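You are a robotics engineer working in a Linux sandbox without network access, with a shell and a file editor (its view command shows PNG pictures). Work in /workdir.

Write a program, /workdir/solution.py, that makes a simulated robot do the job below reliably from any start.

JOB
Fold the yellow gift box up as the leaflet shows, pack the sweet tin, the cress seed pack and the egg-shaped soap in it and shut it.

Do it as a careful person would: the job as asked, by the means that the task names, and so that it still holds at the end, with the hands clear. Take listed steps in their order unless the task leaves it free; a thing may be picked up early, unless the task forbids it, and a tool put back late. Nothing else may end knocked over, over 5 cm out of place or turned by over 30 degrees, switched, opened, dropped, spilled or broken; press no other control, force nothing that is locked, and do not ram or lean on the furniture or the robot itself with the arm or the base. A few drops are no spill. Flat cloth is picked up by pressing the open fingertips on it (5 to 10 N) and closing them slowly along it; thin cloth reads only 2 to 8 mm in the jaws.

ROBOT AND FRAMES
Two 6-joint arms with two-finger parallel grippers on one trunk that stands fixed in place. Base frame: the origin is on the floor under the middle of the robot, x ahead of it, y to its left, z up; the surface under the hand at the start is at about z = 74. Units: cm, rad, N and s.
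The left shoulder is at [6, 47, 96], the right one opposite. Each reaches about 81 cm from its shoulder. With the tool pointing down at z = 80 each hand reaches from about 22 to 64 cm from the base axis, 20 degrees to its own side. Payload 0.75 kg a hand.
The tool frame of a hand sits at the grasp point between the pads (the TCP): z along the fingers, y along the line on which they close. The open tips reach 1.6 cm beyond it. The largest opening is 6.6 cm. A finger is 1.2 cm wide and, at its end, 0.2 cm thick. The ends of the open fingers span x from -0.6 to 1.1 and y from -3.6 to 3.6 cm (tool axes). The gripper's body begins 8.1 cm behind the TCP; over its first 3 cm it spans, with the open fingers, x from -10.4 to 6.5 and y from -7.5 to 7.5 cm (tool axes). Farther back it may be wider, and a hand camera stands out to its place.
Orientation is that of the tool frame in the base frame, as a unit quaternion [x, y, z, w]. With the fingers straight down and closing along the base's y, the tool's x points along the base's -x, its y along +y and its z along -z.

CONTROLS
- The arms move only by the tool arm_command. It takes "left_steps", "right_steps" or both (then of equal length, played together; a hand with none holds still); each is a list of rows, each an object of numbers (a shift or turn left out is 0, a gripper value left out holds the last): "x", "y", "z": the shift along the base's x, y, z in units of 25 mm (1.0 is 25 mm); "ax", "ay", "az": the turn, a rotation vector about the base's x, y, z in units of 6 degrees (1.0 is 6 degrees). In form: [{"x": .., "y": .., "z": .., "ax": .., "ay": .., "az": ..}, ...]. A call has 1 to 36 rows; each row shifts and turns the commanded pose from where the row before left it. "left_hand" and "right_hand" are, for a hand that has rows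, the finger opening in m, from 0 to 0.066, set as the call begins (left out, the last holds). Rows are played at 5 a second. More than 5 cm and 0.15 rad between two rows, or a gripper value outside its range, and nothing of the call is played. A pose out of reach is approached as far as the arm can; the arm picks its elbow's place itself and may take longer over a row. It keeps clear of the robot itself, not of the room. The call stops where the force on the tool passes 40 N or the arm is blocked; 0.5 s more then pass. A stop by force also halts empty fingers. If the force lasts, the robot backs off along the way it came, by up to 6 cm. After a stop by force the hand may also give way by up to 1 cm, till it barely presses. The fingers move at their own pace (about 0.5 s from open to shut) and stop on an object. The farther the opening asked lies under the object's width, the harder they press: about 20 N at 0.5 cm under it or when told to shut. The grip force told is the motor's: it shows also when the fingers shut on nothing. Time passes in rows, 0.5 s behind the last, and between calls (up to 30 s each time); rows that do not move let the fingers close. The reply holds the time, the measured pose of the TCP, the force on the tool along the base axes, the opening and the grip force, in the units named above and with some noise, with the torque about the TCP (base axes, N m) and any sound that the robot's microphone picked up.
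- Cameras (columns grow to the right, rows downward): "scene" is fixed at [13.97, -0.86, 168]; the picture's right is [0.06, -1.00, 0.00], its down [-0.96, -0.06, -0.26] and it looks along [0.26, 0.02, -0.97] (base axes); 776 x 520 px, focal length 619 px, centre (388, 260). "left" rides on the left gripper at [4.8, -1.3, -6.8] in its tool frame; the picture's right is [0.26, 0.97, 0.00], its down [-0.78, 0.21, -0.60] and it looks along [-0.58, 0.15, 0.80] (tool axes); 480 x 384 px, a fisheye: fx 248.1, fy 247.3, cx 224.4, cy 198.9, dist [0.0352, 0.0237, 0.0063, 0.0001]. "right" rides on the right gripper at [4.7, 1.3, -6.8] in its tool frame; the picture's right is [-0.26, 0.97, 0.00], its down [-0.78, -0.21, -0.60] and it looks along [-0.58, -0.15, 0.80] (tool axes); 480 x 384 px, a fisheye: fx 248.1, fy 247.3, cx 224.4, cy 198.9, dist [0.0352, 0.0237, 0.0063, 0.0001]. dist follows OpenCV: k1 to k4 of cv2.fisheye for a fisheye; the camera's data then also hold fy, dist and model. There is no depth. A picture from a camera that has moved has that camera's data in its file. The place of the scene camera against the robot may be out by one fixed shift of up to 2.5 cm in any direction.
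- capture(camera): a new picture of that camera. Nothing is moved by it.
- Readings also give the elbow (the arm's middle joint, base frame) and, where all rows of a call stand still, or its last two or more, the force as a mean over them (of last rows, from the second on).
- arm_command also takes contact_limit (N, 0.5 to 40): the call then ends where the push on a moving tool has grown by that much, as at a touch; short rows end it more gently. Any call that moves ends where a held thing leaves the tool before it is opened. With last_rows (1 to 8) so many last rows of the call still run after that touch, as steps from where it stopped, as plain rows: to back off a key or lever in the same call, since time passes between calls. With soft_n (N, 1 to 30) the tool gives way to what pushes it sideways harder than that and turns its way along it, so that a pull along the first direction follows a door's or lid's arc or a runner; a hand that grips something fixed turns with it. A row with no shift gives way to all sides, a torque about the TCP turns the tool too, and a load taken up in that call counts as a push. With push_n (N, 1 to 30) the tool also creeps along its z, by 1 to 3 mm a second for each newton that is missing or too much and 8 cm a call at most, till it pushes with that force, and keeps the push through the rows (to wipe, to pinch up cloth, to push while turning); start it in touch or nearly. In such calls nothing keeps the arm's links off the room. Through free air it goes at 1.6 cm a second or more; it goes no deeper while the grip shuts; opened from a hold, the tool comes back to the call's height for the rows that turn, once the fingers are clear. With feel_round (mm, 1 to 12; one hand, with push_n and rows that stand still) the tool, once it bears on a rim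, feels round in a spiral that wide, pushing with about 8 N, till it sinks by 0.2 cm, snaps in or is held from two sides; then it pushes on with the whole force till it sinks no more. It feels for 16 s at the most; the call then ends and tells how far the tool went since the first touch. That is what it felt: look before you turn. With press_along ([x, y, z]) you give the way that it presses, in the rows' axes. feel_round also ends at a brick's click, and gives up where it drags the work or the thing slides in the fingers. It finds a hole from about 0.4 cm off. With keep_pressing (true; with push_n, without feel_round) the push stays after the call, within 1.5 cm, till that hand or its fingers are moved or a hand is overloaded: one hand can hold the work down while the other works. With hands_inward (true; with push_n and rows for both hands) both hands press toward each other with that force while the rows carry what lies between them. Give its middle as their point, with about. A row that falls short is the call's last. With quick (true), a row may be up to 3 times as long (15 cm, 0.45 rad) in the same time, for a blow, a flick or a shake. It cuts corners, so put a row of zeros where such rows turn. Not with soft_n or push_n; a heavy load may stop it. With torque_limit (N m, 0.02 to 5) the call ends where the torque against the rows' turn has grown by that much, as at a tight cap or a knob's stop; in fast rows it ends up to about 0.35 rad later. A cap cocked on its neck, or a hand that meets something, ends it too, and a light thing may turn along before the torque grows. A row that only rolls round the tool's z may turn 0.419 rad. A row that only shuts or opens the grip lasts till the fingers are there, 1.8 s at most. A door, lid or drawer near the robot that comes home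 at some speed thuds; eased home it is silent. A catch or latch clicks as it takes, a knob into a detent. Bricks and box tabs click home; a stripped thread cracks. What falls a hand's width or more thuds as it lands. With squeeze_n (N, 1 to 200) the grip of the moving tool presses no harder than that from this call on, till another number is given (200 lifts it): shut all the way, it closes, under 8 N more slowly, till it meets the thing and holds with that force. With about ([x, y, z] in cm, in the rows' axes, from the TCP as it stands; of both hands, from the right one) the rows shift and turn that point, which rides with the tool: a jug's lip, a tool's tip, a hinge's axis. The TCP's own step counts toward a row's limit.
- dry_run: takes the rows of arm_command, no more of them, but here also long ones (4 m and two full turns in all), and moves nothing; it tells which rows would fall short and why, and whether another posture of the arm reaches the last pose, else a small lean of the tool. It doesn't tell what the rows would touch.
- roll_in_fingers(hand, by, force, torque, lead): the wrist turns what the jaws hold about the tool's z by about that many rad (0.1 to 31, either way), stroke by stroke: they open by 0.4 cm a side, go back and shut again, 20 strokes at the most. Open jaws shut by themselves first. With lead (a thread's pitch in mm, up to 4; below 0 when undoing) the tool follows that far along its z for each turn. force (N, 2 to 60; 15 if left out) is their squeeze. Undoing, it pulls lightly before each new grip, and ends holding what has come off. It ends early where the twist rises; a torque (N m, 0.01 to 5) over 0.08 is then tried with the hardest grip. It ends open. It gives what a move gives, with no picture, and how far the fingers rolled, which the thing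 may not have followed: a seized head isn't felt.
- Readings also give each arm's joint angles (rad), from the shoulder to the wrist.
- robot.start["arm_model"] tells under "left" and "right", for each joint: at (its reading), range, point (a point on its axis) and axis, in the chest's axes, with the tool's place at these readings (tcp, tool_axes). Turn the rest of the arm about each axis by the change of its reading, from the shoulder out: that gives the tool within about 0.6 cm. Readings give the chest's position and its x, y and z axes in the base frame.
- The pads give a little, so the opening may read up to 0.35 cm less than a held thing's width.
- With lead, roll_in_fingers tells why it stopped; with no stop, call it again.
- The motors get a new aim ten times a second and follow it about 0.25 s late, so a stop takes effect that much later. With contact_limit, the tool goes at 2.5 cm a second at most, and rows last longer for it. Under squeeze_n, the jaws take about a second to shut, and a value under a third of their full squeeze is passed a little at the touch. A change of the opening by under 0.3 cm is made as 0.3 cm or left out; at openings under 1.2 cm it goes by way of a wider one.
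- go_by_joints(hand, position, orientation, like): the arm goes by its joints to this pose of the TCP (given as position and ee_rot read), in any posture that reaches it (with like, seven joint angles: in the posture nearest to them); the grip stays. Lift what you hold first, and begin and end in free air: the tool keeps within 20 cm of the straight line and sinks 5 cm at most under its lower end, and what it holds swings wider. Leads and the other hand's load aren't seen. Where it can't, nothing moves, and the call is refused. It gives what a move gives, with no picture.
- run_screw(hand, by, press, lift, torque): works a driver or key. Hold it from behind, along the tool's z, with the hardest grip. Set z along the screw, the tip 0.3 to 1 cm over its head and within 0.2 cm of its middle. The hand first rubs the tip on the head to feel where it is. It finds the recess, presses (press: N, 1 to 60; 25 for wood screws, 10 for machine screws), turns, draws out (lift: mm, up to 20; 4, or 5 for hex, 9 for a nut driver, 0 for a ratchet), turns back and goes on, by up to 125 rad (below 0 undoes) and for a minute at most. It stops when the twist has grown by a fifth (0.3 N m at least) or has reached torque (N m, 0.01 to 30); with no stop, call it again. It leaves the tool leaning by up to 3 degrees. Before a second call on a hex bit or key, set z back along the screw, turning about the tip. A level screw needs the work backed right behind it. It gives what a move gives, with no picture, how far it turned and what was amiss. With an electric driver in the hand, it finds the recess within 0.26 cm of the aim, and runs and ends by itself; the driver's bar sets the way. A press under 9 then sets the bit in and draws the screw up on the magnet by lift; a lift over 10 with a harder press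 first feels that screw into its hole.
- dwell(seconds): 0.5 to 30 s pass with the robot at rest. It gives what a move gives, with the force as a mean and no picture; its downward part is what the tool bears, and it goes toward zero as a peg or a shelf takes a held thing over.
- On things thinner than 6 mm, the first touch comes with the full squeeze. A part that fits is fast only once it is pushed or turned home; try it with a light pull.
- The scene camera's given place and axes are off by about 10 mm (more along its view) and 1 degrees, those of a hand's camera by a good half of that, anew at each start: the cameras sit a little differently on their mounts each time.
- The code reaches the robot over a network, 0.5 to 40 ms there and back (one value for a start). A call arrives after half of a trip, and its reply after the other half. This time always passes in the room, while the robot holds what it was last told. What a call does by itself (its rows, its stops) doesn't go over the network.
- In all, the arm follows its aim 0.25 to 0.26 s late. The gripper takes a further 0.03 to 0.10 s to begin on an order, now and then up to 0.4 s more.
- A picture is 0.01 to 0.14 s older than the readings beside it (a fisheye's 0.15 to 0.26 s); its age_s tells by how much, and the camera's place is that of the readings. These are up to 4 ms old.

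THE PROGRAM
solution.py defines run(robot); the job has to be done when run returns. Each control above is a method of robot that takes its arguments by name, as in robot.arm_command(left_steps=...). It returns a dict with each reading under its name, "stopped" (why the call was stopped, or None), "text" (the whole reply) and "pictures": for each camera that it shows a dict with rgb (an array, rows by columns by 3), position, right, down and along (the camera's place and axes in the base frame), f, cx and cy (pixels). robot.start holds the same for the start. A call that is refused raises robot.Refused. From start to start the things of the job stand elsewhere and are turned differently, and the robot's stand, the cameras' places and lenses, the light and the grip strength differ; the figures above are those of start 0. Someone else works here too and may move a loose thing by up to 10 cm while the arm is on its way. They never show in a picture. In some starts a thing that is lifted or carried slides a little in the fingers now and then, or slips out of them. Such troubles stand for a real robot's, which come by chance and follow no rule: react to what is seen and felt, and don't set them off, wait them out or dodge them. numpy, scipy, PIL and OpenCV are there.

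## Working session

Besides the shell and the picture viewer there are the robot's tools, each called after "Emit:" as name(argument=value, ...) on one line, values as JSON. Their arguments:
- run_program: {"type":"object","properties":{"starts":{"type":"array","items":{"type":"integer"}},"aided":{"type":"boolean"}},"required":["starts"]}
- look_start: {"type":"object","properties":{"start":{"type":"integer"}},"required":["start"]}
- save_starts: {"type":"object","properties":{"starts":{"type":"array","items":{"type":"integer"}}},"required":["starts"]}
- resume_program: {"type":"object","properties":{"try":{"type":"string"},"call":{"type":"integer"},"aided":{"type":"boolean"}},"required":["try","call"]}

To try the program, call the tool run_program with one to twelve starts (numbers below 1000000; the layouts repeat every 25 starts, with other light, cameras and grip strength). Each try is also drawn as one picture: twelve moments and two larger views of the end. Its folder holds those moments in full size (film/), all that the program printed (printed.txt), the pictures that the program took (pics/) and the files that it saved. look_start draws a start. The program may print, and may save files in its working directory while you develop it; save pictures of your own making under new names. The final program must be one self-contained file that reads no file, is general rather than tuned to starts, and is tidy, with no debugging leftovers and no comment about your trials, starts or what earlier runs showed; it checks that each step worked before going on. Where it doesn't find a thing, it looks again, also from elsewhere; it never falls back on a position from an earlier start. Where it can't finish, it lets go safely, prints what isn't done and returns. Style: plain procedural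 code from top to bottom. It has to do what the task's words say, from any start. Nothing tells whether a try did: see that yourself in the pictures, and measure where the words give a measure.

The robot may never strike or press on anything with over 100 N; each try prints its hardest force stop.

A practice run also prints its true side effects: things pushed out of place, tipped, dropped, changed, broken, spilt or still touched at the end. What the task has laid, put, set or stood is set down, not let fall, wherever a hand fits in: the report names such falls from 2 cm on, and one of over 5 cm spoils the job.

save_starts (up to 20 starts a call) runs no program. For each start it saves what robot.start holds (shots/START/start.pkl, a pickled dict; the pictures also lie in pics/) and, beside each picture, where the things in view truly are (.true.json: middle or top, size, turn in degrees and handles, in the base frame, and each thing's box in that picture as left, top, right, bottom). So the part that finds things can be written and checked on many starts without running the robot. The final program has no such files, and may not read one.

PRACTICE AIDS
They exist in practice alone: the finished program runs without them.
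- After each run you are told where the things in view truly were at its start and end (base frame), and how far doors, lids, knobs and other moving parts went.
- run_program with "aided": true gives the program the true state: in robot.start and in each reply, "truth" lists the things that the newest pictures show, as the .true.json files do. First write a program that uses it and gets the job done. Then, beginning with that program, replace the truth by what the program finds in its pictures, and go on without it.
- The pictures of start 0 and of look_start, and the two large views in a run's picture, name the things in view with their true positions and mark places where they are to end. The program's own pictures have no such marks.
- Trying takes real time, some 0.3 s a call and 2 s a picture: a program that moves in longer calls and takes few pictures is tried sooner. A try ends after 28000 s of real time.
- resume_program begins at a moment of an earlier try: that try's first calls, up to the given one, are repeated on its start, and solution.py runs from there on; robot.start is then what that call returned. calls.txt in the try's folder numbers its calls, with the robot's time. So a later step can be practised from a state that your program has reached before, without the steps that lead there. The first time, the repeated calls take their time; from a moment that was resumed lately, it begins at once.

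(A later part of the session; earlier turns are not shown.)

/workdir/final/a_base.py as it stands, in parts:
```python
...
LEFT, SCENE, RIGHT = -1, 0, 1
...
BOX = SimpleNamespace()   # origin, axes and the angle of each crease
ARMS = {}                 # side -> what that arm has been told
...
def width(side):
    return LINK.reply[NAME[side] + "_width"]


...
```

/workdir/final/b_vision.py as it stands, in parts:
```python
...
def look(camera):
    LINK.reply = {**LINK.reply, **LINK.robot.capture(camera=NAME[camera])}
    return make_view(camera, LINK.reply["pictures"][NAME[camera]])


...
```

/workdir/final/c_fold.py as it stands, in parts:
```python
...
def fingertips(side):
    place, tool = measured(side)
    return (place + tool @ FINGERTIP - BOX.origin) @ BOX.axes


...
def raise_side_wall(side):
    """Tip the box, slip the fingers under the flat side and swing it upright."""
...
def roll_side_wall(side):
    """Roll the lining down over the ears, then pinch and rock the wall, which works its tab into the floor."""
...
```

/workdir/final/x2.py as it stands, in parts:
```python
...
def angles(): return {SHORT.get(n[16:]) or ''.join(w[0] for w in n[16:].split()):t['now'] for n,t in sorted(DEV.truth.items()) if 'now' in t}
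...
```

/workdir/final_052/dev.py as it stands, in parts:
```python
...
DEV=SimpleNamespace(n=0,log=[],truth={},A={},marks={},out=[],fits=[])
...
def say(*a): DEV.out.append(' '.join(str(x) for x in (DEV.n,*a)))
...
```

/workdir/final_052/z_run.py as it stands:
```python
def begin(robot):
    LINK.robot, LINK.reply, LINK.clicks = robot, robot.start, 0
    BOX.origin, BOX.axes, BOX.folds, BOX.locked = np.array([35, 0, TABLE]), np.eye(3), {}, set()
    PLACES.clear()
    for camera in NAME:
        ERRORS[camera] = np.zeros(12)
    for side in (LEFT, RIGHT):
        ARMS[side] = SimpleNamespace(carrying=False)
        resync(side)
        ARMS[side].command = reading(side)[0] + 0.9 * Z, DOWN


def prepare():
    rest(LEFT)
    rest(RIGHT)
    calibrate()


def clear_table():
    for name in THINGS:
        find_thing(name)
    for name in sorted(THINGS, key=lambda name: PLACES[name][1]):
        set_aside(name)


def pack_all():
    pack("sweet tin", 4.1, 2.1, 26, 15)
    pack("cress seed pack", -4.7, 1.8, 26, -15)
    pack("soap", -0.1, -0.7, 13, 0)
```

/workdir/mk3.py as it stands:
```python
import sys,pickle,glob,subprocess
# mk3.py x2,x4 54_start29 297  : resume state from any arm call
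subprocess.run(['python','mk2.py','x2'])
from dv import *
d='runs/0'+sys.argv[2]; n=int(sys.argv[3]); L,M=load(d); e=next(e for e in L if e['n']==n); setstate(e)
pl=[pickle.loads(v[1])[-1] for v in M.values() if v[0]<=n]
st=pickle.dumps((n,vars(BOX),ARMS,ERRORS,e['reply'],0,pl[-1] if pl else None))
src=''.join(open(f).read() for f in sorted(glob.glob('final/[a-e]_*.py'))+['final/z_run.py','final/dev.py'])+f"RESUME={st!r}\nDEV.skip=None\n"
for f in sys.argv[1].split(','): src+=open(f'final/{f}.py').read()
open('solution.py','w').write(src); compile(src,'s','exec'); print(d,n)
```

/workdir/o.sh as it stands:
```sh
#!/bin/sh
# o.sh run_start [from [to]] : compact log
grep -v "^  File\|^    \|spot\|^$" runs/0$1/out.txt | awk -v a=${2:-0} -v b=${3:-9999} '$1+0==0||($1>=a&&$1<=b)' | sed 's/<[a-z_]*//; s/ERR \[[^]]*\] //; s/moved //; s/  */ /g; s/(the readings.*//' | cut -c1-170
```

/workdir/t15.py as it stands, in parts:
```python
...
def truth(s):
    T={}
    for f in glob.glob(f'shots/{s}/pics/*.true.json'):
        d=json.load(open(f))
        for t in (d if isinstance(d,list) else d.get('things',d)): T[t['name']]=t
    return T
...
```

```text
truly, at the start (base frame, cm): yellow gift box middle [40.2, -9.6, 74.1], turned -64.0 degrees; sweet tin middle [40.4, 20.3, 74.9], turned 137.0 degrees; yellow gift box inside top [40.5, -9.4, 74.2], turned -64.0 degrees; cress seed pack middle [31.3, 17.3, 74.9], turned -10.0 degrees; egg-shaped soap middle [61.6, -29.1, 74.9], turned 120.0 degrees; yellow gift box front wall middle [33.3, -12.9, 74.1], turned to 0.0 degrees (shut 90.0, open 0.0); yellow gift box right front ear middle [38.0, -22.3, 74.1], turned to -0.0 degrees (shut 90.0, open 0.0); yellow gift box right outer wall middle [45.1, -19.6, 74.1], turned to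 -0.0 degrees (shut 90.0, open 0.0); yellow gift box right wall top middle [46.3, -22.2, 74.1], turned to -0.0 degrees (shut 90.0, open 0.0); yellow gift box right inner wall middle [47.5, -24.6, 74.1], turned to -0.0 degrees (shut 90.0, open 0.0); yellow gift box right back ear middle [51.6, -15.7, 74.1], turned to 0.0 degrees (shut 90.0, open 0.0); yellow gift box back wall middle [47.1, -6.2, 74.1], turned to -0.0 degrees (shut 90.0, open 0.0); yellow gift box left front ear middle [28.8, -3.4, 74.1], turned to -0.0 degrees (shut 90.0, open 0.0); yellow gift box left outer wall middle [35.2, 0.5, 74.1], turned to -0.0 degrees (shut 90.0, open 0.0); yellow gift box left wall top middle [34.0, 3.0, 74.1], turned to -0.0 degrees (shut 90.0, open 0.0); yellow gift box left inner wall middle [32.8, 5.5, 74.1], turned to -0.0 degrees (shut 90.0, open 0.0)
truly, at the end (base frame, cm): yellow gift box middle [38.7, 0.0, 74.1], turned -86.0 degrees; sweet tin middle [53.2, -47.7, 74.9], turned 138.0 degrees; yellow gift box inside top [39.1, 0.1, 74.2], turned -86.0 degrees; cress seed pack middle [43.7, -46.5, 74.9], turned -32.0 degrees; egg-shaped soap middle [34.8, -46.8, 74.9], turned 163.0 degrees; yellow gift box right front ear middle [36.1, -8.5, 76.8], turned to 89.4 degrees (shut 90.0, open 0.0); yellow gift box right outer wall middle [39.3, -8.5, 76.7], turned to 89.6 degrees (shut 90.0, open 0.0); yellow gift box right inner wall middle [39.3, -8.0, 76.9], turned to 104.0 degrees (shut 90.0, open 0.0); yellow gift box right wall top middle [39.3, -8.3, 79.4], turned to 74.3 degrees (shut 90.0, open 0.0); yellow gift box left back ear middle [43.1, 10.9, 76.5], turned to 0.2 degrees (shut 90.0, open 0.0); yellow gift box right back ear middle [42.2, -8.1, 76.5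], turned to 89.5 degrees (shut 90.0, open 0.0); yellow gift box left lid wing middle [43.1, 10.0, 84.4], turned to 0.1 degrees (shut 90.0, open 0.0); yellow gift box left outer wall middle [38.0, 11.2, 74.1], turned to 1.0 degrees (shut 90.0, open 0.0); yellow gift box back wall middle [43.8, 0.4, 76.7], turned to 90.2 degrees (shut 90.0, open 0.0); yellow gift box left wall top middle [37.8, 14.0, 74.2], turned to 1.1 degrees (shut 90.0, open 0.0); yellow gift box front wall middle [33.3, -0.3, 76.6], turned to 82.7 degrees (shut 90.0, open 0.0)
truly, parts that move: yellow gift box front wall turns from 90 (shut) to 0 (open) degrees: 0 at the start, 0 to 165.1 on the way, 82.7 at the end; yellow gift box right front ear turns from 90 (shut) to 0 (open) degrees: -0 at the start, -72.6 to 172 on the way, 89.4 at the end; yellow gift box right outer wall turns from 90 (shut) to 0 (open) degrees: -0 at the start, -0 to 90.5 on the way, 89.6 at the end; yellow gift box right wall top turns from 90 (shut) to 0 (open) degrees: -0 at the start, -0 to 103.7 on the way, 74.3 at the end; yellow gift box right inner wall turns from 90 (shut) to 0 (open) degrees: -0 at the start, -0 to 121.6 on the way, 104 at the end; yellow gift box right back ear turns from 90 (shut) to 0 (open) degrees: 0 at the start, -5.7 to 172 on the way, 89.5 at the end; yellow gift box back wall turns from 90 (shut) to 0 (open) degrees: -0 at the start, -0 to 92.4 on the way, 90.2 at the end; yellow gift box left front ear turns from 90 (shut) to 0 (open) degrees: -0 at the start, -72.6 to 1.6 on the way, -37.5 at the end
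FAILED 283 RuntimeError("the right wall's tab didn't click home")

start 40: the program ran to its end; ended at 560 s after 303 calls; force stops 0; side effects: gift box back is still touched; gift box right inner is still touched; picture: runs/057_start40/film.png
truly, at the start (base frame, cm): yellow gift box middle [35.8, -3.3, 74.1], turned -89.0 degrees; sweet tin middle [44.0, 24.6, 74.9], turned 118.0 degrees; yellow gift box inside top [36.2, -3.3, 74.2], turned -89.0 degrees; cress seed pack middle [55.8, 22.8, 74.9], turned -39.0 degrees; egg-shaped soap middle [47.0, -27.7, 74.9], turned 1.0 degrees; yellow gift box right outer wall middle [36.1, -14.5, 74.1], turned to -0.0 degrees (shut 90.0, open 0.0); yellow gift box right wall top middle [36.1, -17.4, 74.1], turned to -0.0 degrees (shut 90.0, open 0.0); yellow gift box right inner wall middle [36.2, -20.1, 74.1], turned to -0.0 degrees (shut 90.0, open 0.0); yellow gift box right back ear middle [43.6, -13.7, 74.1], turned to 0.0 degrees (shut 90.0, open 0.0); yellow gift box right front ear middle [28.5, -14.0, 74.1], turned to -0.0 degrees (shut 90.0, open 0.0); yellow gift box left inner wall middle [35.5, 13.4, 74.1], turned to -0.0 degrees (shut 90.0, open 0.0); yellow gift box left wall top middle [35.5, 10.7, 74.1], turned to -0.0 degrees (shut 90.0, open 0.0); yellow gift box back wall middle [43.5, -3.2, 74.1], turned to -0.0 degrees (shut 90.0, open 0.0); yellow gift box right lid wing middle [51.5, -12.7, 74.1], turned to 0.0 degrees (shut 90.0, open 0.0); yellow gift box left outer wall middle [35.6, 7.9, 74.1], turned to -0.0 degrees (shut 90.0, open 0.0); yellow gift box front wall middle [28.2, -3.5, 74.1], turned to 0.0 degrees (shut 90.0, open 0.0)
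truly, at the end (base frame, cm): yellow gift box middle [37.6, -0.1, 74.1], turned -87.0 degrees; sweet tin middle [52.5, -47.7, 74.9], turned 116.0 degrees; yellow gift box inside top [38.0, 0.0, 74.2], turned -87.0 degrees; cress seed pack middle [43.7, -47.3, 74.9], turned -67.0 degrees; egg-shaped soap middle [34.4, -46.2, 74.9], turned -2.0 degrees; yellow gift box right front ear middle [34.9, -8.6, 76.8], turned to 89.4 degrees (shut 90.0, open 0.0); yellow gift box right outer wall middle [38.1, -8.6, 76.7], turned to 89.6 degrees (shut 90.0, open 0.0); yellow gift box right inner wall middle [38.1, -8.2, 76.8], turned to 98.8 degrees (shut 90.0, open 0.0); yellow gift box right wall top middle [38.1, -8.4, 79.3], turned to 81.6 degrees (shut 90.0, open 0.0); yellow gift box left back ear middle [42.1, 10.7, 76.5], turned to 0.1 degrees (shut 90.0, open 0.0); yellow gift box right back ear middle [41.0, -8.3, 76.5], turned to 89.5 degrees (shut 90.0, open 0.0); yellow gift box left lid wing middle [42.1, 9.9, 84.4], turned to 0.1 degrees (shut 90.0, open 0.0); yellow gift box back wall middle [42.7, 0.2, 76.7], turned to 90.5 degrees (shut 90.0, open 0.0); yellow gift box left outer wall middle [37.0, 11.1, 74.1], turned to 0.9 degrees (shut 90.0, open 0.0); yellow gift box left wall top middle [36.9, 13.9, 74.2], turned to 1.1 degrees (shut 90.0, open 0.0); yellow gift box front wall middle [32.2, -0.3, 76.6], turned to 83.0 degrees (shut 90.0, open 0.0)
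truly, parts that move: yellow gift box right outer wall turns from 90 (shut) to 0 (open) degrees: -0 at the start, -0 to 90.5 on the way, 89.6 at the end; yellow gift box right wall top turns from 90 (shut) to 0 (open) degrees: -0 at the start, -0 to 103.4 on the way, 81.6 at the end; yellow gift box right inner wall turns from 90 (shut) to 0 (open) degrees: -0 at the start, -0 to 122.6 on the way, 98.8 at the end; yellow gift box right back ear turns from 90 (shut) to 0 (open) degrees: 0 at the start, -5.1 to 172.1 on the way, 89.5 at the end; yellow gift box right front ear turns from 90 (shut) to 0 (open) degrees: -0 at the start, -76.5 to 172 on the way, 89.4 at the end; yellow gift box left inner wall turns from 90 (shut) to 0 (open) degrees: -0 at the start, -0 to 3.5 on the way, 1.7 at the end; yellow gift box left wall top turns from 90 (shut) to 0 (open) degrees: -0 at the start, -0 to 4.3 on the way, 1.1 at the end; yellow gift box back wall turns from 90 (shut) to 0 (open) degrees: -0 at the start, -0.1 to 91.9 on the way, 90.5 at the end
FAILED 303 RuntimeError("the right wall's tab didn't click home")

start 43: the program ran to its end; ended at 829 s after 453 calls; force stops 0; side effects: none; picture: runs/057_start43/film.png
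truly, at the start (base frame, cm): yellow gift box middle [34.2, 3.6, 74.1], turned -114.0 degrees; sweet tin middle [28.2, 33.2, 74.9], turned -82.0 degrees; yellow gift box inside top [34.6, 3.5, 74.2], turned -114.0 degrees; cress seed pack middle [56.5, 22.8, 74.9], turned 136.0 degrees; egg-shaped soap middle [56.4, -12.2, 75.0], turned -152.0 degrees; yellow gift box right back ear middle [36.9, -9.0, 74.1], turned to 0.0 degrees (shut 90.0, open 0.0); yellow gift box right outer wall middle [29.7, -6.6, 74.1], turned to 0.0 degrees (shut 90.0, open 0.0); yellow gift box right wall top middle [28.6, -9.2, 74.1], turned to 0.0 degrees (shut 90.0, open 0.0); yellow gift box right inner wall middle [27.5, -11.8, 74.1], turned to 0.0 degrees (shut 90.0, open 0.0); yellow gift box right lid wing middle [44.5, -11.4, 74.1], turned to 0.0 degrees (shut 90.0, open 0.0); yellow gift box back wall middle [41.3, 0.6, 74.1], turned to -0.0 degrees (shut 90.0, open 0.0); yellow gift box right front ear middle [23.1, -3.0, 74.1], turned to -0.0 degrees (shut 90.0, open 0.0); yellow gift box lid middle [48.2, -2.5, 74.1], turned to -0.0 degrees (shut 90.0, open 0.0); yellow gift box front wall middle [27.2, 6.7, 74.1], turned to -0.0 degrees (shut 90.0, open 0.0); yellow gift box left inner wall middle [40.9, 19.0, 74.1], turned to -0.0 degrees (shut 90.0, open 0.0); yellow gift box left wall top middle [39.8, 16.5, 74.1], turned to -0.0 degrees (shut 90.0, open 0.0)
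truly, at the end (base frame, cm): yellow gift box inside top [39.7, 6.4, 74.2], turned -98.0 degrees; yellow gift box left wall top middle [40.5, 14.8, 79.3], turned to 87.6 degrees (shut 90.0, open 0.0); yellow gift box left outer wall middle [40.5, 15.0, 76.7], turned to 89.5 degrees (shut 90.0, open 0.0); yellow gift box left lid wing middle [40.3, 14.1, 77.2], turned to 90.8 degrees (shut 90.0, open 0.0); yellow gift box left inner wall middle [40.5, 14.5, 76.8], turned to 91.6 degrees (shut 90.0, open 0.0); yellow gift box front wall middle [34.2, 7.2, 76.7], turned to 89.0 degrees (shut 90.0, open 0.0); yellow gift box tuck flap middle [34.4, 7.1, 76.6], turned to 88.9 degrees (shut 90.0, open 0.0); yellow gift box lid middle [39.3, 6.5, 79.1], turned to 90.6 degrees (shut 90.0, open 0.0)
truly, parts that move: yellow gift box right back ear turns from 90 (shut) to 0 (open) degrees: 0 at the start, -5.9 to 172 on the way, 90 at the end; yellow gift box right outer wall turns from 90 (shut) to 0 (open) degrees: 0 at the start, 0 to 90.5 on the way, 89.5 at the end; yellow gift box right wall top turns from 90 (shut) to 0 (open) degrees: 0 at the start, 0 to 103.4 on the way, 93.4 at the end; yellow gift box right inner wall turns from 90 (shut) to 0 (open) degrees: 0 at the start, 0 to 106.2 on the way, 85.8 at the end; yellow gift box right lid wing turns from 90 (shut) to 0 (open) degrees: 0 at the start, 0 to 172 on the way, 90.8 at the end; yellow gift box back wall turns from 90 (shut) to 0 (open) degrees: -0 at the start, -0 to 91.5 on the way, 91.4 at the end; yellow gift box right front ear turns from 90 (shut) to 0 (open) degrees: -0 at the start, -46.6 to 172 on the way, 89.4 at the end; yellow gift box lid turns from 90 (shut) to 0 (open) degrees: -0 at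 the start, -2.1 to 90.9 on the way, 90.6 at the end

start 45: the program ran to its end; ended at 849 s after 469 calls; force stops 0; side effects: none; picture: runs/057_start45/film.png
truly, at the start (base frame, cm): yellow gift box middle [31.9, -8.5, 74.1], turned -87.0 degrees; sweet tin middle [30.1, 15.6, 74.9], turned -76.0 degrees; yellow gift box inside top [32.3, -8.5, 74.2], turned -87.0 degrees; cress seed pack middle [50.4, 20.2, 74.9], turned -14.0 degrees; egg-shaped soap middle [70.3, -24.7, 74.9], turned -143.0 degrees; yellow gift box left inner wall middle [31.1, 8.2, 74.1], turned to -0.0 degrees (shut 90.0, open 0.0); yellow gift box left wall top middle [31.3, 5.5, 74.1], turned to -0.0 degrees (shut 90.0, open 0.0); yellow gift box right back ear middle [40.0, -18.7, 74.1], turned to 0.0 degrees (shut 90.0, open 0.0); yellow gift box left back ear middle [38.9, 2.4, 74.1], turned to 0.0 degrees (shut 90.0, open 0.0); yellow gift box right outer wall middle [32.5, -19.7, 74.1], turned to -0.0 degrees (shut 90.0, open 0.0); yellow gift box right wall top middle [32.6, -22.5, 74.1], turned to -0.0 degrees (shut 90.0, open 0.0); yellow gift box left outer wall middle [31.4, 2.6, 74.1], turned to -0.0 degrees (shut 90.0, open 0.0); yellow gift box right inner wall middle [32.8, -25.3, 74.1], turned to -0.0 degrees (shut 90.0, open 0.0); yellow gift box back wall middle [39.6, -8.2, 74.1], turned to -0.0 degrees (shut 90.0, open 0.0); yellow gift box right lid wing middle [47.8, -17.4, 74.1], turned to 0.0 degrees (shut 90.0, open 0.0); yellow gift box left lid wing middle [46.9, 1.9, 74.1], turned to 0.0 degrees (shut 90.0, open 0.0)
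truly, at the end (base frame, cm): yellow gift box inside top [38.8, 7.2, 74.2], turned -95.0 degrees; yellow gift box left wall top middle [39.1, 15.5, 79.3], turned to 87.5 degrees (shut 90.0, open 0.0); yellow gift box left outer wall middle [39.2, 15.8, 76.7], turned to 89.5 degrees (shut 90.0, open 0.0); yellow gift box left lid wing middle [39.0, 14.9, 77.2], turned to 90.6 degrees (shut 90.0, open 0.0); yellow gift box left inner wall middle [39.1, 15.2, 76.8], turned to 91.7 degrees (shut 90.0, open 0.0); yellow gift box lid middle [38.4, 7.2, 79.1], turned to 90.5 degrees (shut 90.0, open 0.0); yellow gift box front wall middle [33.3, 7.7, 76.7], turned to 89.0 degrees (shut 90.0, open 0.0); yellow gift box tuck flap middle [33.5, 7.6, 76.7], turned to 89.0 degrees (shut 90.0, open 0.0); yellow gift box back wall middle [43.4, 6.7, 76.7], turned to 91.4 degrees (shut 90.0, open 0.0)
truly, parts that move: yellow gift box left inner wall turns from 90 (shut) to 0 (open) degrees: -0 at the start, -0 to 116.4 on the way, 91.7 at the end; yellow gift box left wall top turns from 90 (shut) to 0 (open) degrees: -0 at the start, -0.1 to 103.7 on the way, 87.5 at the end; yellow gift box right back ear turns from 90 (shut) to 0 (open) degrees: 0 at the start, -6.2 to 172 on the way, 89.5 at the end; yellow gift box left back ear turns from 90 (shut) to 0 (open) degrees: 0 at the start, 0 to 172 on the way, 89.4 at the end; yellow gift box right outer wall turns from 90 (shut) to 0 (open) degrees: -0 at the start, -0 to 90.5 on the way, 89.5 at the end; yellow gift box right wall top turns from 90 (shut) to 0 (open) degrees: -0 at the start, -0 to 103.2 on the way, 88.1 at the end; yellow gift box left outer wall turns from 90 (shut) to 0 (open) degrees: -0 at the start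, -0 to 90.6 on the way, 89.5 at the end; yellow gift box right inner wall turns from 90 (shut) to 0 (open) degrees: -0 at the start, -0 to 118.3 on the way, 91.1 at the end

start 46: the program ran to its end; ended at 669 s after 378 calls; force stops 0; side effects: gift box right side is still touched; gift box right inner is still touched; picture: runs/057_start46/film.png
truly, at the start (base frame, cm): yellow gift box middle [34.7, 10.4, 74.1], turned -109.0 degrees; sweet tin middle [41.0, 25.4, 75.1], turned -23.0 degrees; yellow gift box inside top [35.1, 10.3, 74.2], turned -109.0 degrees; cress seed pack middle [62.3, 13.9, 74.9], turned 121.0 degrees; egg-shaped soap middle [52.5, -23.2, 74.9], turned 179.0 degrees; yellow gift box right wall top middle [30.2, -2.8, 74.1], turned to -0.0 degrees (shut 90.0, open 0.0); yellow gift box right back ear middle [38.4, -2.0, 74.1], turned to 0.0 degrees (shut 90.0, open 0.0); yellow gift box right outer wall middle [31.1, -0.1, 74.1], turned to -0.0 degrees (shut 90.0, open 0.0); yellow gift box right inner wall middle [29.3, -5.4, 74.1], turned to -0.0 degrees (shut 90.0, open 0.0); yellow gift box right lid wing middle [46.2, -3.7, 74.1], turned to 0.0 degrees (shut 90.0, open 0.0); yellow gift box right front ear middle [24.2, 2.9, 74.1], turned to -0.0 degrees (shut 90.0, open 0.0); yellow gift box back wall middle [42.0, 8.0, 74.1], turned to -0.0 degrees (shut 90.0, open 0.0); yellow gift box left front ear middle [31.0, 22.9, 74.1], turned to -0.0 degrees (shut 90.0, open 0.0); yellow gift box left wall top middle [39.2, 23.7, 74.1], turned to 0.0 degrees (shut 90.0, open 0.0); yellow gift box left outer wall middle [38.3, 21.0, 74.1], turned to -0.0 degrees (shut 90.0, open 0.0); yellow gift box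 left inner wall middle [40.1, 26.3, 74.1], turned to 0.0 degrees (shut 90.0, open 0.0)
truly, at the end (base frame, cm): yellow gift box middle [37.5, -3.6, 74.1], turned -96.0 degrees; sweet tin middle [53.4, -47.0, 74.9], turned -24.0 degrees; yellow gift box inside top [37.9, -3.6, 74.2], turned -96.0 degrees; cress seed pack middle [44.6, -46.6, 74.9], turned 89.0 degrees; egg-shaped soap middle [35.0, -46.1, 74.9], turned 179.0 degrees; yellow gift box left inner wall middle [38.3, 4.5, 76.8], turned to 95.3 degrees (shut 90.0, open 0.0); yellow gift box left outer wall middle [38.4, 5.0, 76.7], turned to 89.5 degrees (shut 90.0, open 0.0); yellow gift box left front ear middle [35.4, 5.0, 76.6], turned to 89.4 degrees (shut 90.0, open 0.0); yellow gift box left wall top middle [38.3, 4.7, 79.3], turned to 83.9 degrees (shut 90.0, open 0.0); yellow gift box right front ear middle [33.7, -11.6, 76.6], turned to 89.4 degrees (shut 90.0, open 0.0); yellow gift box right wall top middle [36.7, -11.9, 79.3], turned to 96.8 degrees (shut 90.0, open 0.0); yellow gift box right outer wall middle [36.6, -12.2, 76.7], turned to 89.6 degrees (shut 90.0, open 0.0); yellow gift box right inner wall middle [36.7, -11.7, 76.7], turned to 83.7 degrees (shut 90.0, open 0.0); yellow gift box left back ear middle [41.3, 4.4, 76.6], turned to 89.4 degrees (shut 90.0, open 0.0); yellow gift box right back ear middle [39.6, -12.2, 76.6], turned to 89.4 degrees (shut 90.0, open 0.0); yellow gift box front wall middle [32.4, -3.1, 76.7], turned to 88.4 degrees (shut 90.0, open 0.0)
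truly, parts that move: yellow gift box right wall top turns from 90 (shut) to 0 (open) degrees: -0 at the start, -0.2 to 103.7 on the way, 96.8 at the end; yellow gift box right back ear turns from 90 (shut) to 0 (open) degrees: 0 at the start, -5 to 172.1 on the way, 89.4 at the end; yellow gift box right outer wall turns from 90 (shut) to 0 (open) degrees: -0 at the start, -0.9 to 90.5 on the way, 89.6 at the end; yellow gift box right inner wall turns from 90 (shut) to 0 (open) degrees: -0 at the start, -0 to 123 on the way, 83.7 at the end; yellow gift box right lid wing turns from 90 (shut) to 0 (open) degrees: 0 at the start, 0 to 0.2 on the way, 0.1 at the end; yellow gift box right front ear turns from 90 (shut) to 0 (open) degrees: -0 at the start, -74.1 to 172 on the way, 89.4 at the end; yellow gift box back wall turns from 90 (shut) to 0 (open) degrees: -0 at the start, -0 to 92.5 on the way, 89.2 at the end; yellow gift box left front ear turns from 90 (shut) to 0 (open) degrees: -0 at the start, -74.1 to 172 on the way, 89.4 at the end
FAILED 378 RuntimeError("the left wall's tab didn't click home")

start 47: the program ran to its end; ended at 514 s after 277 calls; force stops 0; side effects: gift box back is still touched; gift box right inner is still touched; picture: runs/057_start47/film.png
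truly, at the start (base frame, cm): yellow gift box middle [30.6, -1.0, 74.1], turned -111.0 degrees; sweet tin middle [41.0, 28.1, 74.9], turned 35.0 degrees; yellow gift box inside top [31.0, -1.1, 74.2], turned -111.0 degrees; cress seed pack middle [48.8, 14.4, 74.9], turned 172.0 degrees; egg-shaped soap middle [39.8, -24.1, 74.9], turned 104.0 degrees; yellow gift box right back ear middle [33.8, -13.5, 74.1], turned to 0.0 degrees (shut 90.0, open 0.0); yellow gift box right outer wall middle [26.5, -11.4, 74.1], turned to -0.0 degrees (shut 90.0, open 0.0); yellow gift box back wall middle [37.8, -3.8, 74.1], turned to -0.0 degrees (shut 90.0, open 0.0); yellow gift box right lid wing middle [41.5, -15.6, 74.1], turned to 0.0 degrees (shut 90.0, open 0.0); yellow gift box right wall top middle [25.5, -14.0, 74.1], turned to -0.0 degrees (shut 90.0, open 0.0); yellow gift box right inner wall middle [24.5, -16.6, 74.1], turned to -0.0 degrees (shut 90.0, open 0.0); yellow gift box lid middle [44.9, -6.6, 74.1], turned to -0.0 degrees (shut 90.0, open 0.0); yellow gift box right front ear middle [19.8, -8.0, 74.1], turned to -0.0 degrees (shut 90.0, open 0.0); yellow gift box left inner wall middle [36.8, 14.7, 74.1], turned to -0.0 degrees (shut 90.0, open 0.0); yellow gift box left front ear middle [27.5, 11.6, 74.1], turned to -0.0 degrees (shut 90.0, open 0.0); yellow gift box left wall top middle [35.8, 12.1, 74.1], turned to -0.0 degrees (shut 90.0, open 0.0)
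truly, at the end (base frame, cm): yellow gift box middle [38.9, 1.3, 74.1], turned -84.0 degrees; sweet tin middle [54.8, -45.9, 74.9], turned 34.0 degrees; yellow gift box inside top [39.3, 1.3, 74.2], turned -84.0 degrees; cress seed pack middle [45.4, -45.3, 74.9], turned 150.0 degrees; egg-shaped soap middle [36.8, -45.8, 74.9], turned 31.0 degrees; yellow gift box right front ear middle [36.5, -7.4, 76.8], turned to 89.7 degrees (shut 90.0, open 0.0); yellow gift box right outer wall middle [39.8, -7.3, 76.7], turned to 89.5 degrees (shut 90.0, open 0.0); yellow gift box right inner wall middle [39.7, -6.8, 76.8], turned to 97.2 degrees (shut 90.0, open 0.0); yellow gift box right wall top middle [39.8, -7.1, 79.3], turned to 81.9 degrees (shut 90.0, open 0.0); yellow gift box left back ear middle [42.8, 12.3, 76.5], turned to 0.3 degrees (shut 90.0, open 0.0); yellow gift box right back ear middle [42.6, -6.8, 76.5], turned to 89.5 degrees (shut 90.0, open 0.0); yellow gift box left lid wing middle [42.8, 11.4, 84.4], turned to 0.1 degrees (shut 90.0, open 0.0); yellow gift box left outer wall middle [37.7, 12.4, 74.1], turned to 0.9 degrees (shut 90.0, open 0.0); yellow gift box back wall middle [43.9, 1.8, 76.7], turned to 90.8 degrees (shut 90.0, open 0.0); yellow gift box left wall top middle [37.5, 15.2, 74.2], turned to 1.1 degrees (shut 90.0, open 0.0); yellow gift box front wall middle [33.5, 0.7, 76.6], turned to 82.8 degrees (shut 90.0, open 0.0)
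truly, parts that move: yellow gift box right back ear turns from 90 (shut) to 0 (open) degrees: 0 at the start, -6 to 172 on the way, 89.5 at the end; yellow gift box right outer wall turns from 90 (shut) to 0 (open) degrees: -0 at the start, -0 to 90.5 on the way, 89.5 at the end; yellow gift box back wall turns from 90 (shut) to 0 (open) degrees: -0 at the start, -0.1 to 91.8 on the way, 90.8 at the end; yellow gift box right lid wing turns from 90 (shut) to 0 (open) degrees: 0 at the start, 0 to 0.1 on the way, 0.1 at the end; yellow gift box right wall top turns from 90 (shut) to 0 (open) degrees: -0 at the start, -0 to 103.4 on the way, 81.9 at the end; yellow gift box right inner wall turns from 90 (shut) to 0 (open) degrees: -0 at the start, -0 to 114.4 on the way, 97.2 at the end; yellow gift box lid turns from 90 (shut) to 0 (open) degrees: -0 at the start, -0 to 0.1 on the way, 0.1 at the end; yellow gift box right front ear turns from 90 (shut) to 0 (open) degrees: -0 at the start, -56.1 to 172 on the way, 89.7 at the end
FAILED 277 RuntimeError("the right wall's tab didn't click home")

start 48: the program ran to its end; ended at 837 s after 451 calls; force stops 0; side effects: none; picture: runs/057_start48/film.png
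truly, at the start (base frame, cm): yellow gift box middle [30.8, -9.7, 74.1], turned -106.0 degrees; sweet tin middle [27.4, 20.5, 74.9], turned 145.0 degrees; yellow gift box inside top [31.2, -9.8, 74.2], turned -106.0 degrees; cress seed pack middle [36.0, 22.0, 74.9], turned -175.0 degrees; egg-shaped soap middle [38.0, -38.2, 74.9], turned -75.0 degrees; yellow gift box right back ear middle [35.1, -21.9, 74.1], turned to 0.0 degrees (shut 90.0, open 0.0); yellow gift box right lid wing middle [42.9, -23.3, 74.1], turned to 0.0 degrees (shut 90.0, open 0.0); yellow gift box back wall middle [38.2, -11.9, 74.1], turned to -0.0 degrees (shut 90.0, open 0.0); yellow gift box lid middle [45.5, -14.0, 74.1], turned to -0.0 degrees (shut 90.0, open 0.0); yellow gift box right outer wall middle [27.7, -20.5, 74.1], turned to -0.0 degrees (shut 90.0, open 0.0); yellow gift box right wall top middle [26.9, -23.2, 74.1], turned to -0.0 degrees (shut 90.0, open 0.0); yellow gift box right inner wall middle [26.1, -25.8, 74.1], turned to -0.0 degrees (shut 90.0, open 0.0); yellow gift box left inner wall middle [35.5, 6.4, 74.1], turned to -0.0 degrees (shut 90.0, open 0.0); yellow gift box left wall top middle [34.7, 3.8, 74.1], turned to -0.0 degrees (shut 90.0, open 0.0); yellow gift box tuck flap middle [52.4, -16.0, 74.1], turned to -0.0 degrees (shut 90.0, open 0.0); yellow gift box left outer wall middle [33.9, 1.0, 74.1], turned to -0.0 degrees (shut 90.0, open 0.0)
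truly, at the end (base frame, cm): yellow gift box middle [34.2, 13.4, 74.1], turned -101.0 degrees; sweet tin middle [35.3, 8.2, 75.1], turned 175.0 degrees; yellow gift box inside top [34.6, 13.3, 74.2], turned -101.0 degrees; cress seed pack middle [37.0, 17.2, 75.1], turned 170.0 degrees; egg-shaped soap middle [33.8, 12.7, 75.1], turned 78.0 degrees; yellow gift box left lid wing middle [39.0, 21.6, 84.2], turned to 46.8 degrees (shut 90.0, open 0.0); yellow gift box left wall top middle [35.8, 21.6, 79.3], turned to 97.1 degrees (shut 90.0, open 0.0); yellow gift box tuck flap middle [35.6, 13.1, 89.4], turned to 74.9 degrees (shut 90.0, open 0.0); yellow gift box left outer wall middle [35.9, 21.8, 76.7], turned to 89.5 degrees (shut 90.0, open 0.0); yellow gift box left inner wall middle [35.8, 21.3, 76.7], turned to 82.1 degrees (shut 90.0, open 0.0); yellow gift box lid middle [38.5, 12.5, 84.2], turned to 8.6 degrees (shut 90.0, open 0.0); yellow gift box front wall middle [29.2, 14.4, 76.7], turned to 89.5 degrees (shut 90.0, open 0.0); yellow gift box back wall middle [39.2, 12.4, 76.7], turned to 89.5 degrees (shut 90.0, open 0.0); yellow gift box right lid wing middle [35.1, 5.4, 84.1], turned to 93.9 degrees (shut 90.0, open 0.0); yellow gift box right wall top middle [32.5, 5.2, 79.3], turned to 95.1 degrees (shut 90.0, open 0.0); yellow gift box right inner wall middle [32.6, 5.4, 76.7], turned to 84.1 degrees (shut 90.0, open 0.0)
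truly, parts that move: yellow gift box right back ear turns from 90 (shut) to 0 (open) degrees: 0 at the start, -5.4 to 172 on the way, 89.4 at the end; yellow gift box right lid wing turns from 90 (shut) to 0 (open) degrees: 0 at the start, 0 to 172 on the way, 93.9 at the end; yellow gift box back wall turns from 90 (shut) to 0 (open) degrees: -0 at the start, -0.1 to 92.1 on the way, 89.5 at the end; yellow gift box lid turns from 90 (shut) to 0 (open) degrees: -0 at the start, -5.1 to 29.4 on the way, 8.6 at the end; yellow gift box right outer wall turns from 90 (shut) to 0 (open) degrees: -0 at the start, -1.6 to 90.6 on the way, 89.5 at the end; yellow gift box right wall top turns from 90 (shut) to 0 (open) degrees: -0 at the start, -0 to 103.2 on the way, 95.1 at the end; yellow gift box right inner wall turns from 90 (shut) to 0 (open) degrees: -0 at the start, -0 to 121.9 on the way, 84.1 at the end; yellow gift box left inner wall turns from 90 (shut) to 0 (open) degrees: -0 at the start, -0 to 108.2 on the way, 82.1 at the end

start 49: the program ran to its end; ended at 1008 s after 566 calls; force stops 0; side effects: gift box lid is still touched; picture: runs/057_start49/film.png
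truly, at the start (base frame, cm): yellow gift box middle [34.4, -8.1, 74.1], turned -98.0 degrees; sweet tin middle [26.8, 13.1, 74.9], turned 146.0 degrees; yellow gift box inside top [34.8, -8.2, 74.2], turned -98.0 degrees; cress seed pack middle [55.0, 7.9, 74.9], turned -71.0 degrees; egg-shaped soap middle [40.4, -34.8, 74.9], turned -67.0 degrees; yellow gift box right back ear middle [40.5, -19.6, 74.1], turned to 0.0 degrees (shut 90.0, open 0.0); yellow gift box left wall top middle [36.3, 5.8, 74.1], turned to -0.0 degrees (shut 90.0, open 0.0); yellow gift box right inner wall middle [32.2, -24.8, 74.1], turned to -0.0 degrees (shut 90.0, open 0.0); yellow gift box left outer wall middle [36.0, 3.0, 74.1], turned to -0.0 degrees (shut 90.0, open 0.0); yellow gift box right wall top middle [32.5, -22.0, 74.1], turned to -0.0 degrees (shut 90.0, open 0.0); yellow gift box left inner wall middle [36.7, 8.5, 74.1], turned to -0.0 degrees (shut 90.0, open 0.0); yellow gift box right outer wall middle [32.9, -19.2, 74.1], turned to -0.0 degrees (shut 90.0, open 0.0); yellow gift box right lid wing middle [48.4, -19.8, 74.1], turned to 0.0 degrees (shut 90.0, open 0.0); yellow gift box left front ear middle [28.4, 3.4, 74.1], turned to -0.0 degrees (shut 90.0, open 0.0); yellow gift box left back ear middle [43.3, 1.3, 74.1], turned to 0.0 degrees (shut 90.0, open 0.0); yellow gift box back wall middle [42.1, -9.2, 74.1], turned to -0.0 degrees (shut 90.0, open 0.0)
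truly, at the end (base frame, cm): yellow gift box middle [40.6, 12.3, 74.1], turned -116.0 degrees; yellow gift box tuck flap middle [35.8, 14.6, 80.7], turned to 86.6 degrees (shut 90.0, open 0.0); yellow gift box front wall middle [36.0, 14.5, 76.7], turned to 90.6 degrees (shut 90.0, open 0.0); yellow gift box lid middle [40.9, 12.2, 81.1], turned to 68.1 degrees (shut 90.0, open 0.0); yellow gift box right lid wing middle [36.7, 5.6, 79.3], turned to 91.7 degrees (shut 90.0, open 0.0); yellow gift box left lid wing middle [43.5, 19.3, 79.3], turned to 94.6 degrees (shut 90.0, open 0.0); yellow gift box right wall top middle [36.9, 4.8, 79.3], turned to 90.6 degrees (shut 90.0, open 0.0); yellow gift box left wall top middle [44.2, 19.8, 79.3], turned to 86.9 degrees (shut 90.0, open 0.0); yellow gift box left front ear middle [41.7, 21.1, 76.5], turned to 89.4 degrees (shut 90.0, open 0.0); yellow gift box left inner wall middle [44.1, 19.6, 76.8], turned to 92.3 degrees (shut 90.0, open 0.0); yellow gift box right outer wall middle [36.8, 4.6, 76.7], turned to 89.5 degrees (shut 90.0, open 0.0); yellow gift box left outer wall middle [44.3, 20.0, 76.7], turned to 89.5 degrees (shut 90.0, open 0.0); yellow gift box back wall middle [45.1, 10.1, 76.7], turned to 91.1 degrees (shut 90.0, open 0.0); gift box leaflet middle [76.8, -9.2, 87.3], turned -110.0 degrees
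truly, parts that move: yellow gift box right back ear turns from 90 (shut) to 0 (open) degrees: 0 at the start, -5.8 to 172 on the way, 89.5 at the end; yellow gift box left wall top turns from 90 (shut) to 0 (open) degrees: -0 at the start, -0.1 to 103.4 on the way, 86.9 at the end; yellow gift box right inner wall turns from 90 (shut) to 0 (open) degrees: -0 at the start, -0 to 118.9 on the way, 88.6 at the end; yellow gift box left outer wall turns from 90 (shut) to 0 (open) degrees: -0 at the start, -0 to 90.5 on the way, 89.5 at the end; yellow gift box right wall top turns from 90 (shut) to 0 (open) degrees: -0 at the start, -0 to 103.5 on the way, 90.6 at the end; yellow gift box left inner wall turns from 90 (shut) to 0 (open) degrees: -0 at the start, -0 to 116.2 on the way, 92.3 at the end; yellow gift box right outer wall turns from 90 (shut) to 0 (open) degrees: -0 at the start, -0.8 to 90.5 on the way, 89.5 at the end; yellow gift box right lid wing turns from 90 (shut) to 0 (open) degrees: 0 at the start, 0 to 172 on the way, 91.7 at the end
FAILED 566 RuntimeError("the left hand can't follow its path")
```

```bash
cd /workdir
for s in 38 40 47; do echo "--- $s"; ./o.sh 57_start$s | sed -n '/mark raise_back_wall/,$p' | grep -v "bear\|Trace\|Runtime" | cut -c1-130; done
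```

```text
--- 38
163 == mark raise_back_wall t 361.6
169 slide_box [395, 395] at [38.7 1. ] -77 [-0.3 0. 0.5] tilt 0 
173 pinch lift_front_wall 0.08
181 lift_front_wall [352, 354] at [38.9 1. ] -78 [ 0.1 0. -0.1] tilt 0 F=49 seenF50
181 == mark lift_front_wall t 396.6
190 overfold -21.0 164
193 == mark crease_front_wall t 423.3
195 fold_right_side [373, 371] at [39.1 0.9] -77 [ 0.2 -0.1 0.8] tilt 0 F=97 lfe=-38 seenF88
199 squeezed 0.34
203 fold_ear [406, 406] at [39. 0.9] -77 [-0.1 -0. -0.4] tilt 0 rbe=91 seenF88
207 squeezed 0.3
211 fold_ear [397, 397] at [39.1 1.1] -77 [ 0.1 0.2 -0.2] tilt 0 F=88 seenF88
217 slide_box [399, 399] at [37.8 -0. ] -85 [-0.2 -0. 0. ] tilt 0 seenF90
230 >> ['stopped in row 1 (right hand): the held thing left the tool; the commanded pose is now the measured one']
283 END F=83 rfe=89 riw=104 row=90 rwt=74 widths 0.09 1.38
--- 40
185 == mark raise_back_wall t 395.5
191 slide_box [439, 439] at [39. 1.] -78 [-0. 0. -0.1] tilt 0 
195 pinch lift_front_wall 0.08
203 lift_front_wall [377, 377] at [39. 1.] -78 [ 0. 0. -0.2] tilt 0 F=48 seenF48
203 == mark lift_front_wall t 428.7
212 overfold -21.0 162
215 == mark crease_front_wall t 455.0
217 fold_right_side [384, 384] at [39.2 0.9] -78 [ 0.2 -0.1 0.5] tilt 0 F=98 lfe=-42 seenF88
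221 squeezed 0.38
225 fold_ear [450, 447] at [39.2 0.9] -78 [ 0. -0. -0.] tilt 0 rbe=91 seenF88
229 squeezed 0.3
233 fold_ear [452, 452] at [39.7 1.3] -78 [0.5 0.4 0.1] tilt 0 F=88 seenF87
239 slide_box [408, 407] at [37.2 -0.2] -85 [-0.8 -0.2 -0.4] tilt 0 seenF90
303 END F=83 rfe=89 riw=99 row=90 rwt=82 widths 0.08 1.37
--- 47
160 == mark raise_back_wall t 346.9
166 slide_box [426, 426] at [38.8 0.8] -78 [-0.2 -0.2 -0.5] tilt 0 rbe=4 
170 pinch lift_front_wall 0.09
179 lift_front_wall [369, 369] at [39. 1.] -78 [0.3 0.1 0.3] tilt 0 F=49 seenF49
179 == mark lift_front_wall t 381.4
187 overfold -18.0 161
190 == mark crease_front_wall t 406.4
192 fold_right_side [482, 482] at [39.3 0.8] -77 [ 0.2 -0.1 0.9] tilt 0 F=94 lfe=-26 seenF89
196 squeezed 0.36
200 fold_ear [516, 516] at [39.2 0.8] -77 [-0. -0. -0.2] tilt 0 rbe=91 seenF89
204 squeezed 0.33
208 fold_ear [538, 540] at [39.2 0.8] -78 [-0.1 -0. -0.2] tilt 0 F=90 seenF88
213 slide_box [492, 492] at [37.7 0.1] -85 [-0.3 0.1 -0.1] tilt 0 seenF92
277 END F=83 rfe=90 riw=97 row=90 rwt=82 widths 0.09 1.26
```

```bash
cd /workdir && cat > final/x4.py <<'E'
_move=move
def watch(side,keys):
    global move
    def move(s,*a,**k):
        _move(s,*a,**k); look(SCENE); look(side); A=angles(); z=BOX.axes.T@ARMS[side].aim[1][:,2]
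        say(round(np.degrees(np.arctan2(-side*z[0],-z[2]))),width(side),fingertips(side).round(1),*[f'{k}={A.get(k)}' for k in keys],DEV.truth['yellow gift box']['tilt'],((DEV.truth['yellow gift box']['centre']-BOX.origin)@BOX.axes)[:2].round(1))
        DEV.count=getattr(DEV,'count',0)+1; assert DEV.count<LIMIT
LIMIT=31
def main():
    watch(RIGHT,('row','rwt','riw','F','rfe'))
    raise_side_wall(RIGHT); roll_side_wall(RIGHT)
E
python mk3.py x2,x4 57_start47 213
```

```text
runs/057_start47 213
```

Emit:
resume_program(try="057_start47", call=213, aided=true)

```text
start 47: the program ran to its end; ended at 482 s after 93 calls; force stops 0; side effects: gift box back is still touched; gift box right side is still touched; gift box right inner is still touched; picture: runs/058_start47/film.png
truly, at the start (base frame, cm): yellow gift box middle [30.6, -1.0, 74.1], turned -111.0 degrees; sweet tin middle [41.0, 28.1, 74.9], turned 35.0 degrees; yellow gift box inside top [31.0, -1.1, 74.2], turned -111.0 degrees; cress seed pack middle [48.8, 14.4, 74.9], turned 172.0 degrees; egg-shaped soap middle [39.8, -24.1, 74.9], turned 104.0 degrees; yellow gift box right back ear middle [33.8, -13.5, 74.1], turned to 0.0 degrees (shut 90.0, open 0.0); yellow gift box right outer wall middle [26.5, -11.4, 74.1], turned to -0.0 degrees (shut 90.0, open 0.0); yellow gift box back wall middle [37.8, -3.8, 74.1], turned to -0.0 degrees (shut 90.0, open 0.0); yellow gift box right lid wing middle [41.5, -15.6, 74.1], turned to 0.0 degrees (shut 90.0, open 0.0); yellow gift box right wall top middle [25.5, -14.0, 74.1], turned to -0.0 degrees (shut 90.0, open 0.0); yellow gift box right inner wall middle [24.5, -16.6, 74.1], turned to -0.0 degrees (shut 90.0, open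 0.0); yellow gift box lid middle [44.9, -6.6, 74.1], turned to -0.0 degrees (shut 90.0, open 0.0); yellow gift box right front ear middle [19.8, -8.0, 74.1], turned to -0.0 degrees (shut 90.0, open 0.0); yellow gift box left inner wall middle [36.8, 14.7, 74.1], turned to -0.0 degrees (shut 90.0, open 0.0); yellow gift box left front ear middle [27.5, 11.6, 74.1], turned to -0.0 degrees (shut 90.0, open 0.0); yellow gift box left wall top middle [35.8, 12.1, 74.1], turned to -0.0 degrees (shut 90.0, open 0.0)
truly, at the end (base frame, cm): yellow gift box middle [38.4, 0.7, 74.1], turned -84.0 degrees; sweet tin middle [54.8, -45.9, 74.9], turned 34.0 degrees; yellow gift box inside top [38.8, 0.7, 74.2], turned -84.0 degrees; cress seed pack middle [45.4, -45.3, 74.9], turned 150.0 degrees; egg-shaped soap middle [36.8, -45.8, 74.9], turned 31.0 degrees; yellow gift box right outer wall middle [39.3, -7.9, 76.7], turned to 89.6 degrees (shut 90.0, open 0.0); yellow gift box right inner wall middle [39.3, -7.4, 76.9], turned to 102.4 degrees (shut 90.0, open 0.0); yellow gift box right front ear middle [36.2, -8.0, 76.7], turned to 89.4 degrees (shut 90.0, open 0.0); yellow gift box right wall top middle [39.3, -7.6, 79.4], turned to 78.0 degrees (shut 90.0, open 0.0); yellow gift box left back ear middle [42.3, 11.7, 76.5], turned to 0.2 degrees (shut 90.0, open 0.0); yellow gift box right back ear middle [42.1, -7.3, 76.5], turned to 89.5 degrees (shut 90.0, open 0.0); yellow gift box left lid wing middle [42.3, 10.8, 84.4], turned to 0.1 degrees (shut 90.0, open 0.0); yellow gift box left outer wall middle [37.2, 11.8, 74.1], turned to 0.9 degrees (shut 90.0, open 0.0); yellow gift box back wall middle [43.4, 1.2, 76.7], turned to 90.7 degrees (shut 90.0, open 0.0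); yellow gift box left wall top middle [36.9, 14.6, 74.2], turned to 1.2 degrees (shut 90.0, open 0.0); yellow gift box front wall middle [33.2, 0.1, 76.7], turned to 85.8 degrees (shut 90.0, open 0.0)
truly, parts that move: yellow gift box right back ear turns from 90 (shut) to 0 (open) degrees: 0 at the start, -6 to 172 on the way, 89.5 at the end; yellow gift box right outer wall turns from 90 (shut) to 0 (open) degrees: -0 at the start, -0 to 90.5 on the way, 89.6 at the end; yellow gift box back wall turns from 90 (shut) to 0 (open) degrees: -0 at the start, -0.1 to 91.8 on the way, 90.7 at the end; yellow gift box right lid wing turns from 90 (shut) to 0 (open) degrees: 0 at the start, 0 to 0.1 on the way, 0.1 at the end; yellow gift box right wall top turns from 90 (shut) to 0 (open) degrees: -0 at the start, -0 to 103.5 on the way, 78 at the end; yellow gift box right inner wall turns from 90 (shut) to 0 (open) degrees: -0 at the start, -0 to 109.2 on the way, 102.4 at the end; yellow gift box lid turns from 90 (shut) to 0 (open) degrees: -0 at the start, -0 to 0.1 on the way, 0.1 at the end; yellow gift box right front ear turns from 90 (shut) to 0 (open) degrees: -0 at the start, -56.1 to 172 on the way, 89.4 at the end
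FAILED 306 AssertionError()
```

```bash
cd /workdir && ./o.sh 58_start47
```

```text
216 15 6.6 [26.4 -2.2 10. ] row=None rwt=None riw=-0.0 F=90.5 rfe=None 7 [-0.7 0.2]
219 56 0.0 [21.1 -0.4 -3.1] row=0.1 rwt=0.8 riw=-0.0 F=90.5 rfe=None 7 [-0.7 0.2]
222 56 0.0 [17.8 -0.3 -2.7] row=0.1 rwt=0.8 riw=-0.0 F=90.5 rfe=None 7 [-0.7 0.2]
225 49 0.0 [17.9 -0.3 1.3] row=10.7 rwt=5.7 riw=5.1 F=90.5 rfe=None 1 [-0.8 0.5]
228 49 0.0 [17.9 -0.3 1.3] row=9.4 rwt=6.4 riw=6.1 F=90.5 rfe=None 0 [-0.8 0.5]
231 49 0.0 [16.9 -0.2 3.5] row=16.9 rwt=12.3 riw=11.6 F=90.5 rfe=91.3 0 [-0.8 0.5]
234 49 4.95 [14.6 -0.1 5.4] row=50.0 rwt=12.6 riw=8.0 F=90.5 rfe=91.3 0 [-0.8 0.6]
237 20 4.95 [ 9.9 -0.2 7.6] row=90.5 rwt=10.3 riw=5.7 F=90.5 rfe=91.3 0 [-0.8 0.6]
240 12 4.95 [ 6.3 -0.1 4.5] row=90.5 rwt=88.5 riw=11.4 F=90.5 rfe=91.2 0 [-0.8 0.6]
243 8 3.96 [ 6.5 -0.1 3.8] row=90.5 rwt=102.7 riw=12.6 F=90.5 rfe=91.2 0 [-0.8 0.6]
246 4 3.36 [ 6.7 -0.3 3.1] row=90.5 rwt=103.5 riw=28.5 F=90.5 rfe=90.9 0 [-0.8 0.5]
249 0 2.58 [ 7.1 -0.2 2.5] row=90.5 rwt=103.2 riw=45.7 F=90.5 rfe=90.5 0 [-0.8 0.6]
252 0 1.74 [ 7.3 -0.1 2.4] row=90.5 rwt=103.1 riw=57.5 F=90.5 rfe=90.4 0 [-0.8 0.6]
255 0 1.29 [ 7.6 -0.1 2.4] row=89.3 rwt=88.6 riw=78.7 F=90.5 rfe=89.8 0 [-0.8 0.6]
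258 7 0.69 [ 7.9 -0.1 2.4] row=89.7 rwt=73.6 riw=106.7 F=90.5 rfe=89.5 0 [-0.9 0.6]
261 14 1.02 [ 7.7 -0.1 2.4] row=89.6 rwt=66.3 riw=109.2 F=90.5 rfe=89.5 0 [-0.9 0.6]
264 7 0.75 [ 7.8 -0.1 2.4] row=89.6 rwt=74.4 riw=104.2 F=90.5 rfe=89.5 0 [-0.8 0.6]
267 0 0.54 [ 7.9 -0.1 2.3] row=90.3 rwt=76.7 riw=103.7 F=90.5 rfe=89.7 0 [-0.9 0.6]
270 -4 0.57 [ 7.9 -0.1 2.3] row=90.5 rwt=80.4 riw=100.0 F=90.5 rfe=89.9 0 [-0.9 0.6]
273 -8 0.66 [ 8. -0. 2.2] row=90.5 rwt=85.8 riw=94.8 F=90.5 rfe=89.9 0 [-0.8 0.6]
276 0 1.26 [ 8.1 -0.2 1.6] row=89.5 rwt=85.3 riw=93.8 F=88.8 rfe=89.4 0 [-0.8 0.6]
279 0 0.54 [ 8. -0.3 1.6] row=89.6 rwt=85.6 riw=95.0 F=88.8 rfe=89.4 0 [-0.7 0.6]
282 7 0.63 [ 8. -0.2 1.6] row=89.6 rwt=78.4 riw=102.0 F=88.8 rfe=89.4 0 [-0.8 0.6]
285 14 1.08 [ 7.9 -0.3 1.7] row=89.5 rwt=68.7 riw=106.6 F=88.8 rfe=89.4 0 [-0.7 0.5]
288 7 0.66 [ 8.1 -0.5 1.7] row=89.7 rwt=76.0 riw=104.4 F=88.8 rfe=89.5 0 [-0.5 0.3]
291 0 0.54 [ 8.2 -0.5 1.7] row=89.9 rwt=83.9 riw=96.7 F=88.8 rfe=89.5 0 [-0.5 0.3]
294 -4 0.57 [ 8.2 -0.4 1.7] row=90.4 rwt=86.1 riw=94.4 F=88.8 rfe=89.8 0 [-0.5 0.3]
297 -8 0.57 [ 8. -0.2 2.2] row=90.4 rwt=85.1 riw=95.5 F=88.7 rfe=89.8 2 [-0.7 0.6]
300 0 1.26 [ 8.2 -0.3 1.6] row=89.5 rwt=84.5 riw=94.7 F=85.8 rfe=89.4 0 [-0.8 0.6]
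303 0 0.54 [ 8.1 -0.4 1.6] row=89.6 rwt=85.2 riw=95.4 F=85.8 rfe=89.4 0 [-0.7 0.5]
306 7 0.66 [ 8. -0.3 1.6] row=89.6 rwt=78.0 riw=102.4 F=85.8 rfe=89.4 0 [-0.7 0.5]
306 Traceback (most recent call last):
AssertionError
```

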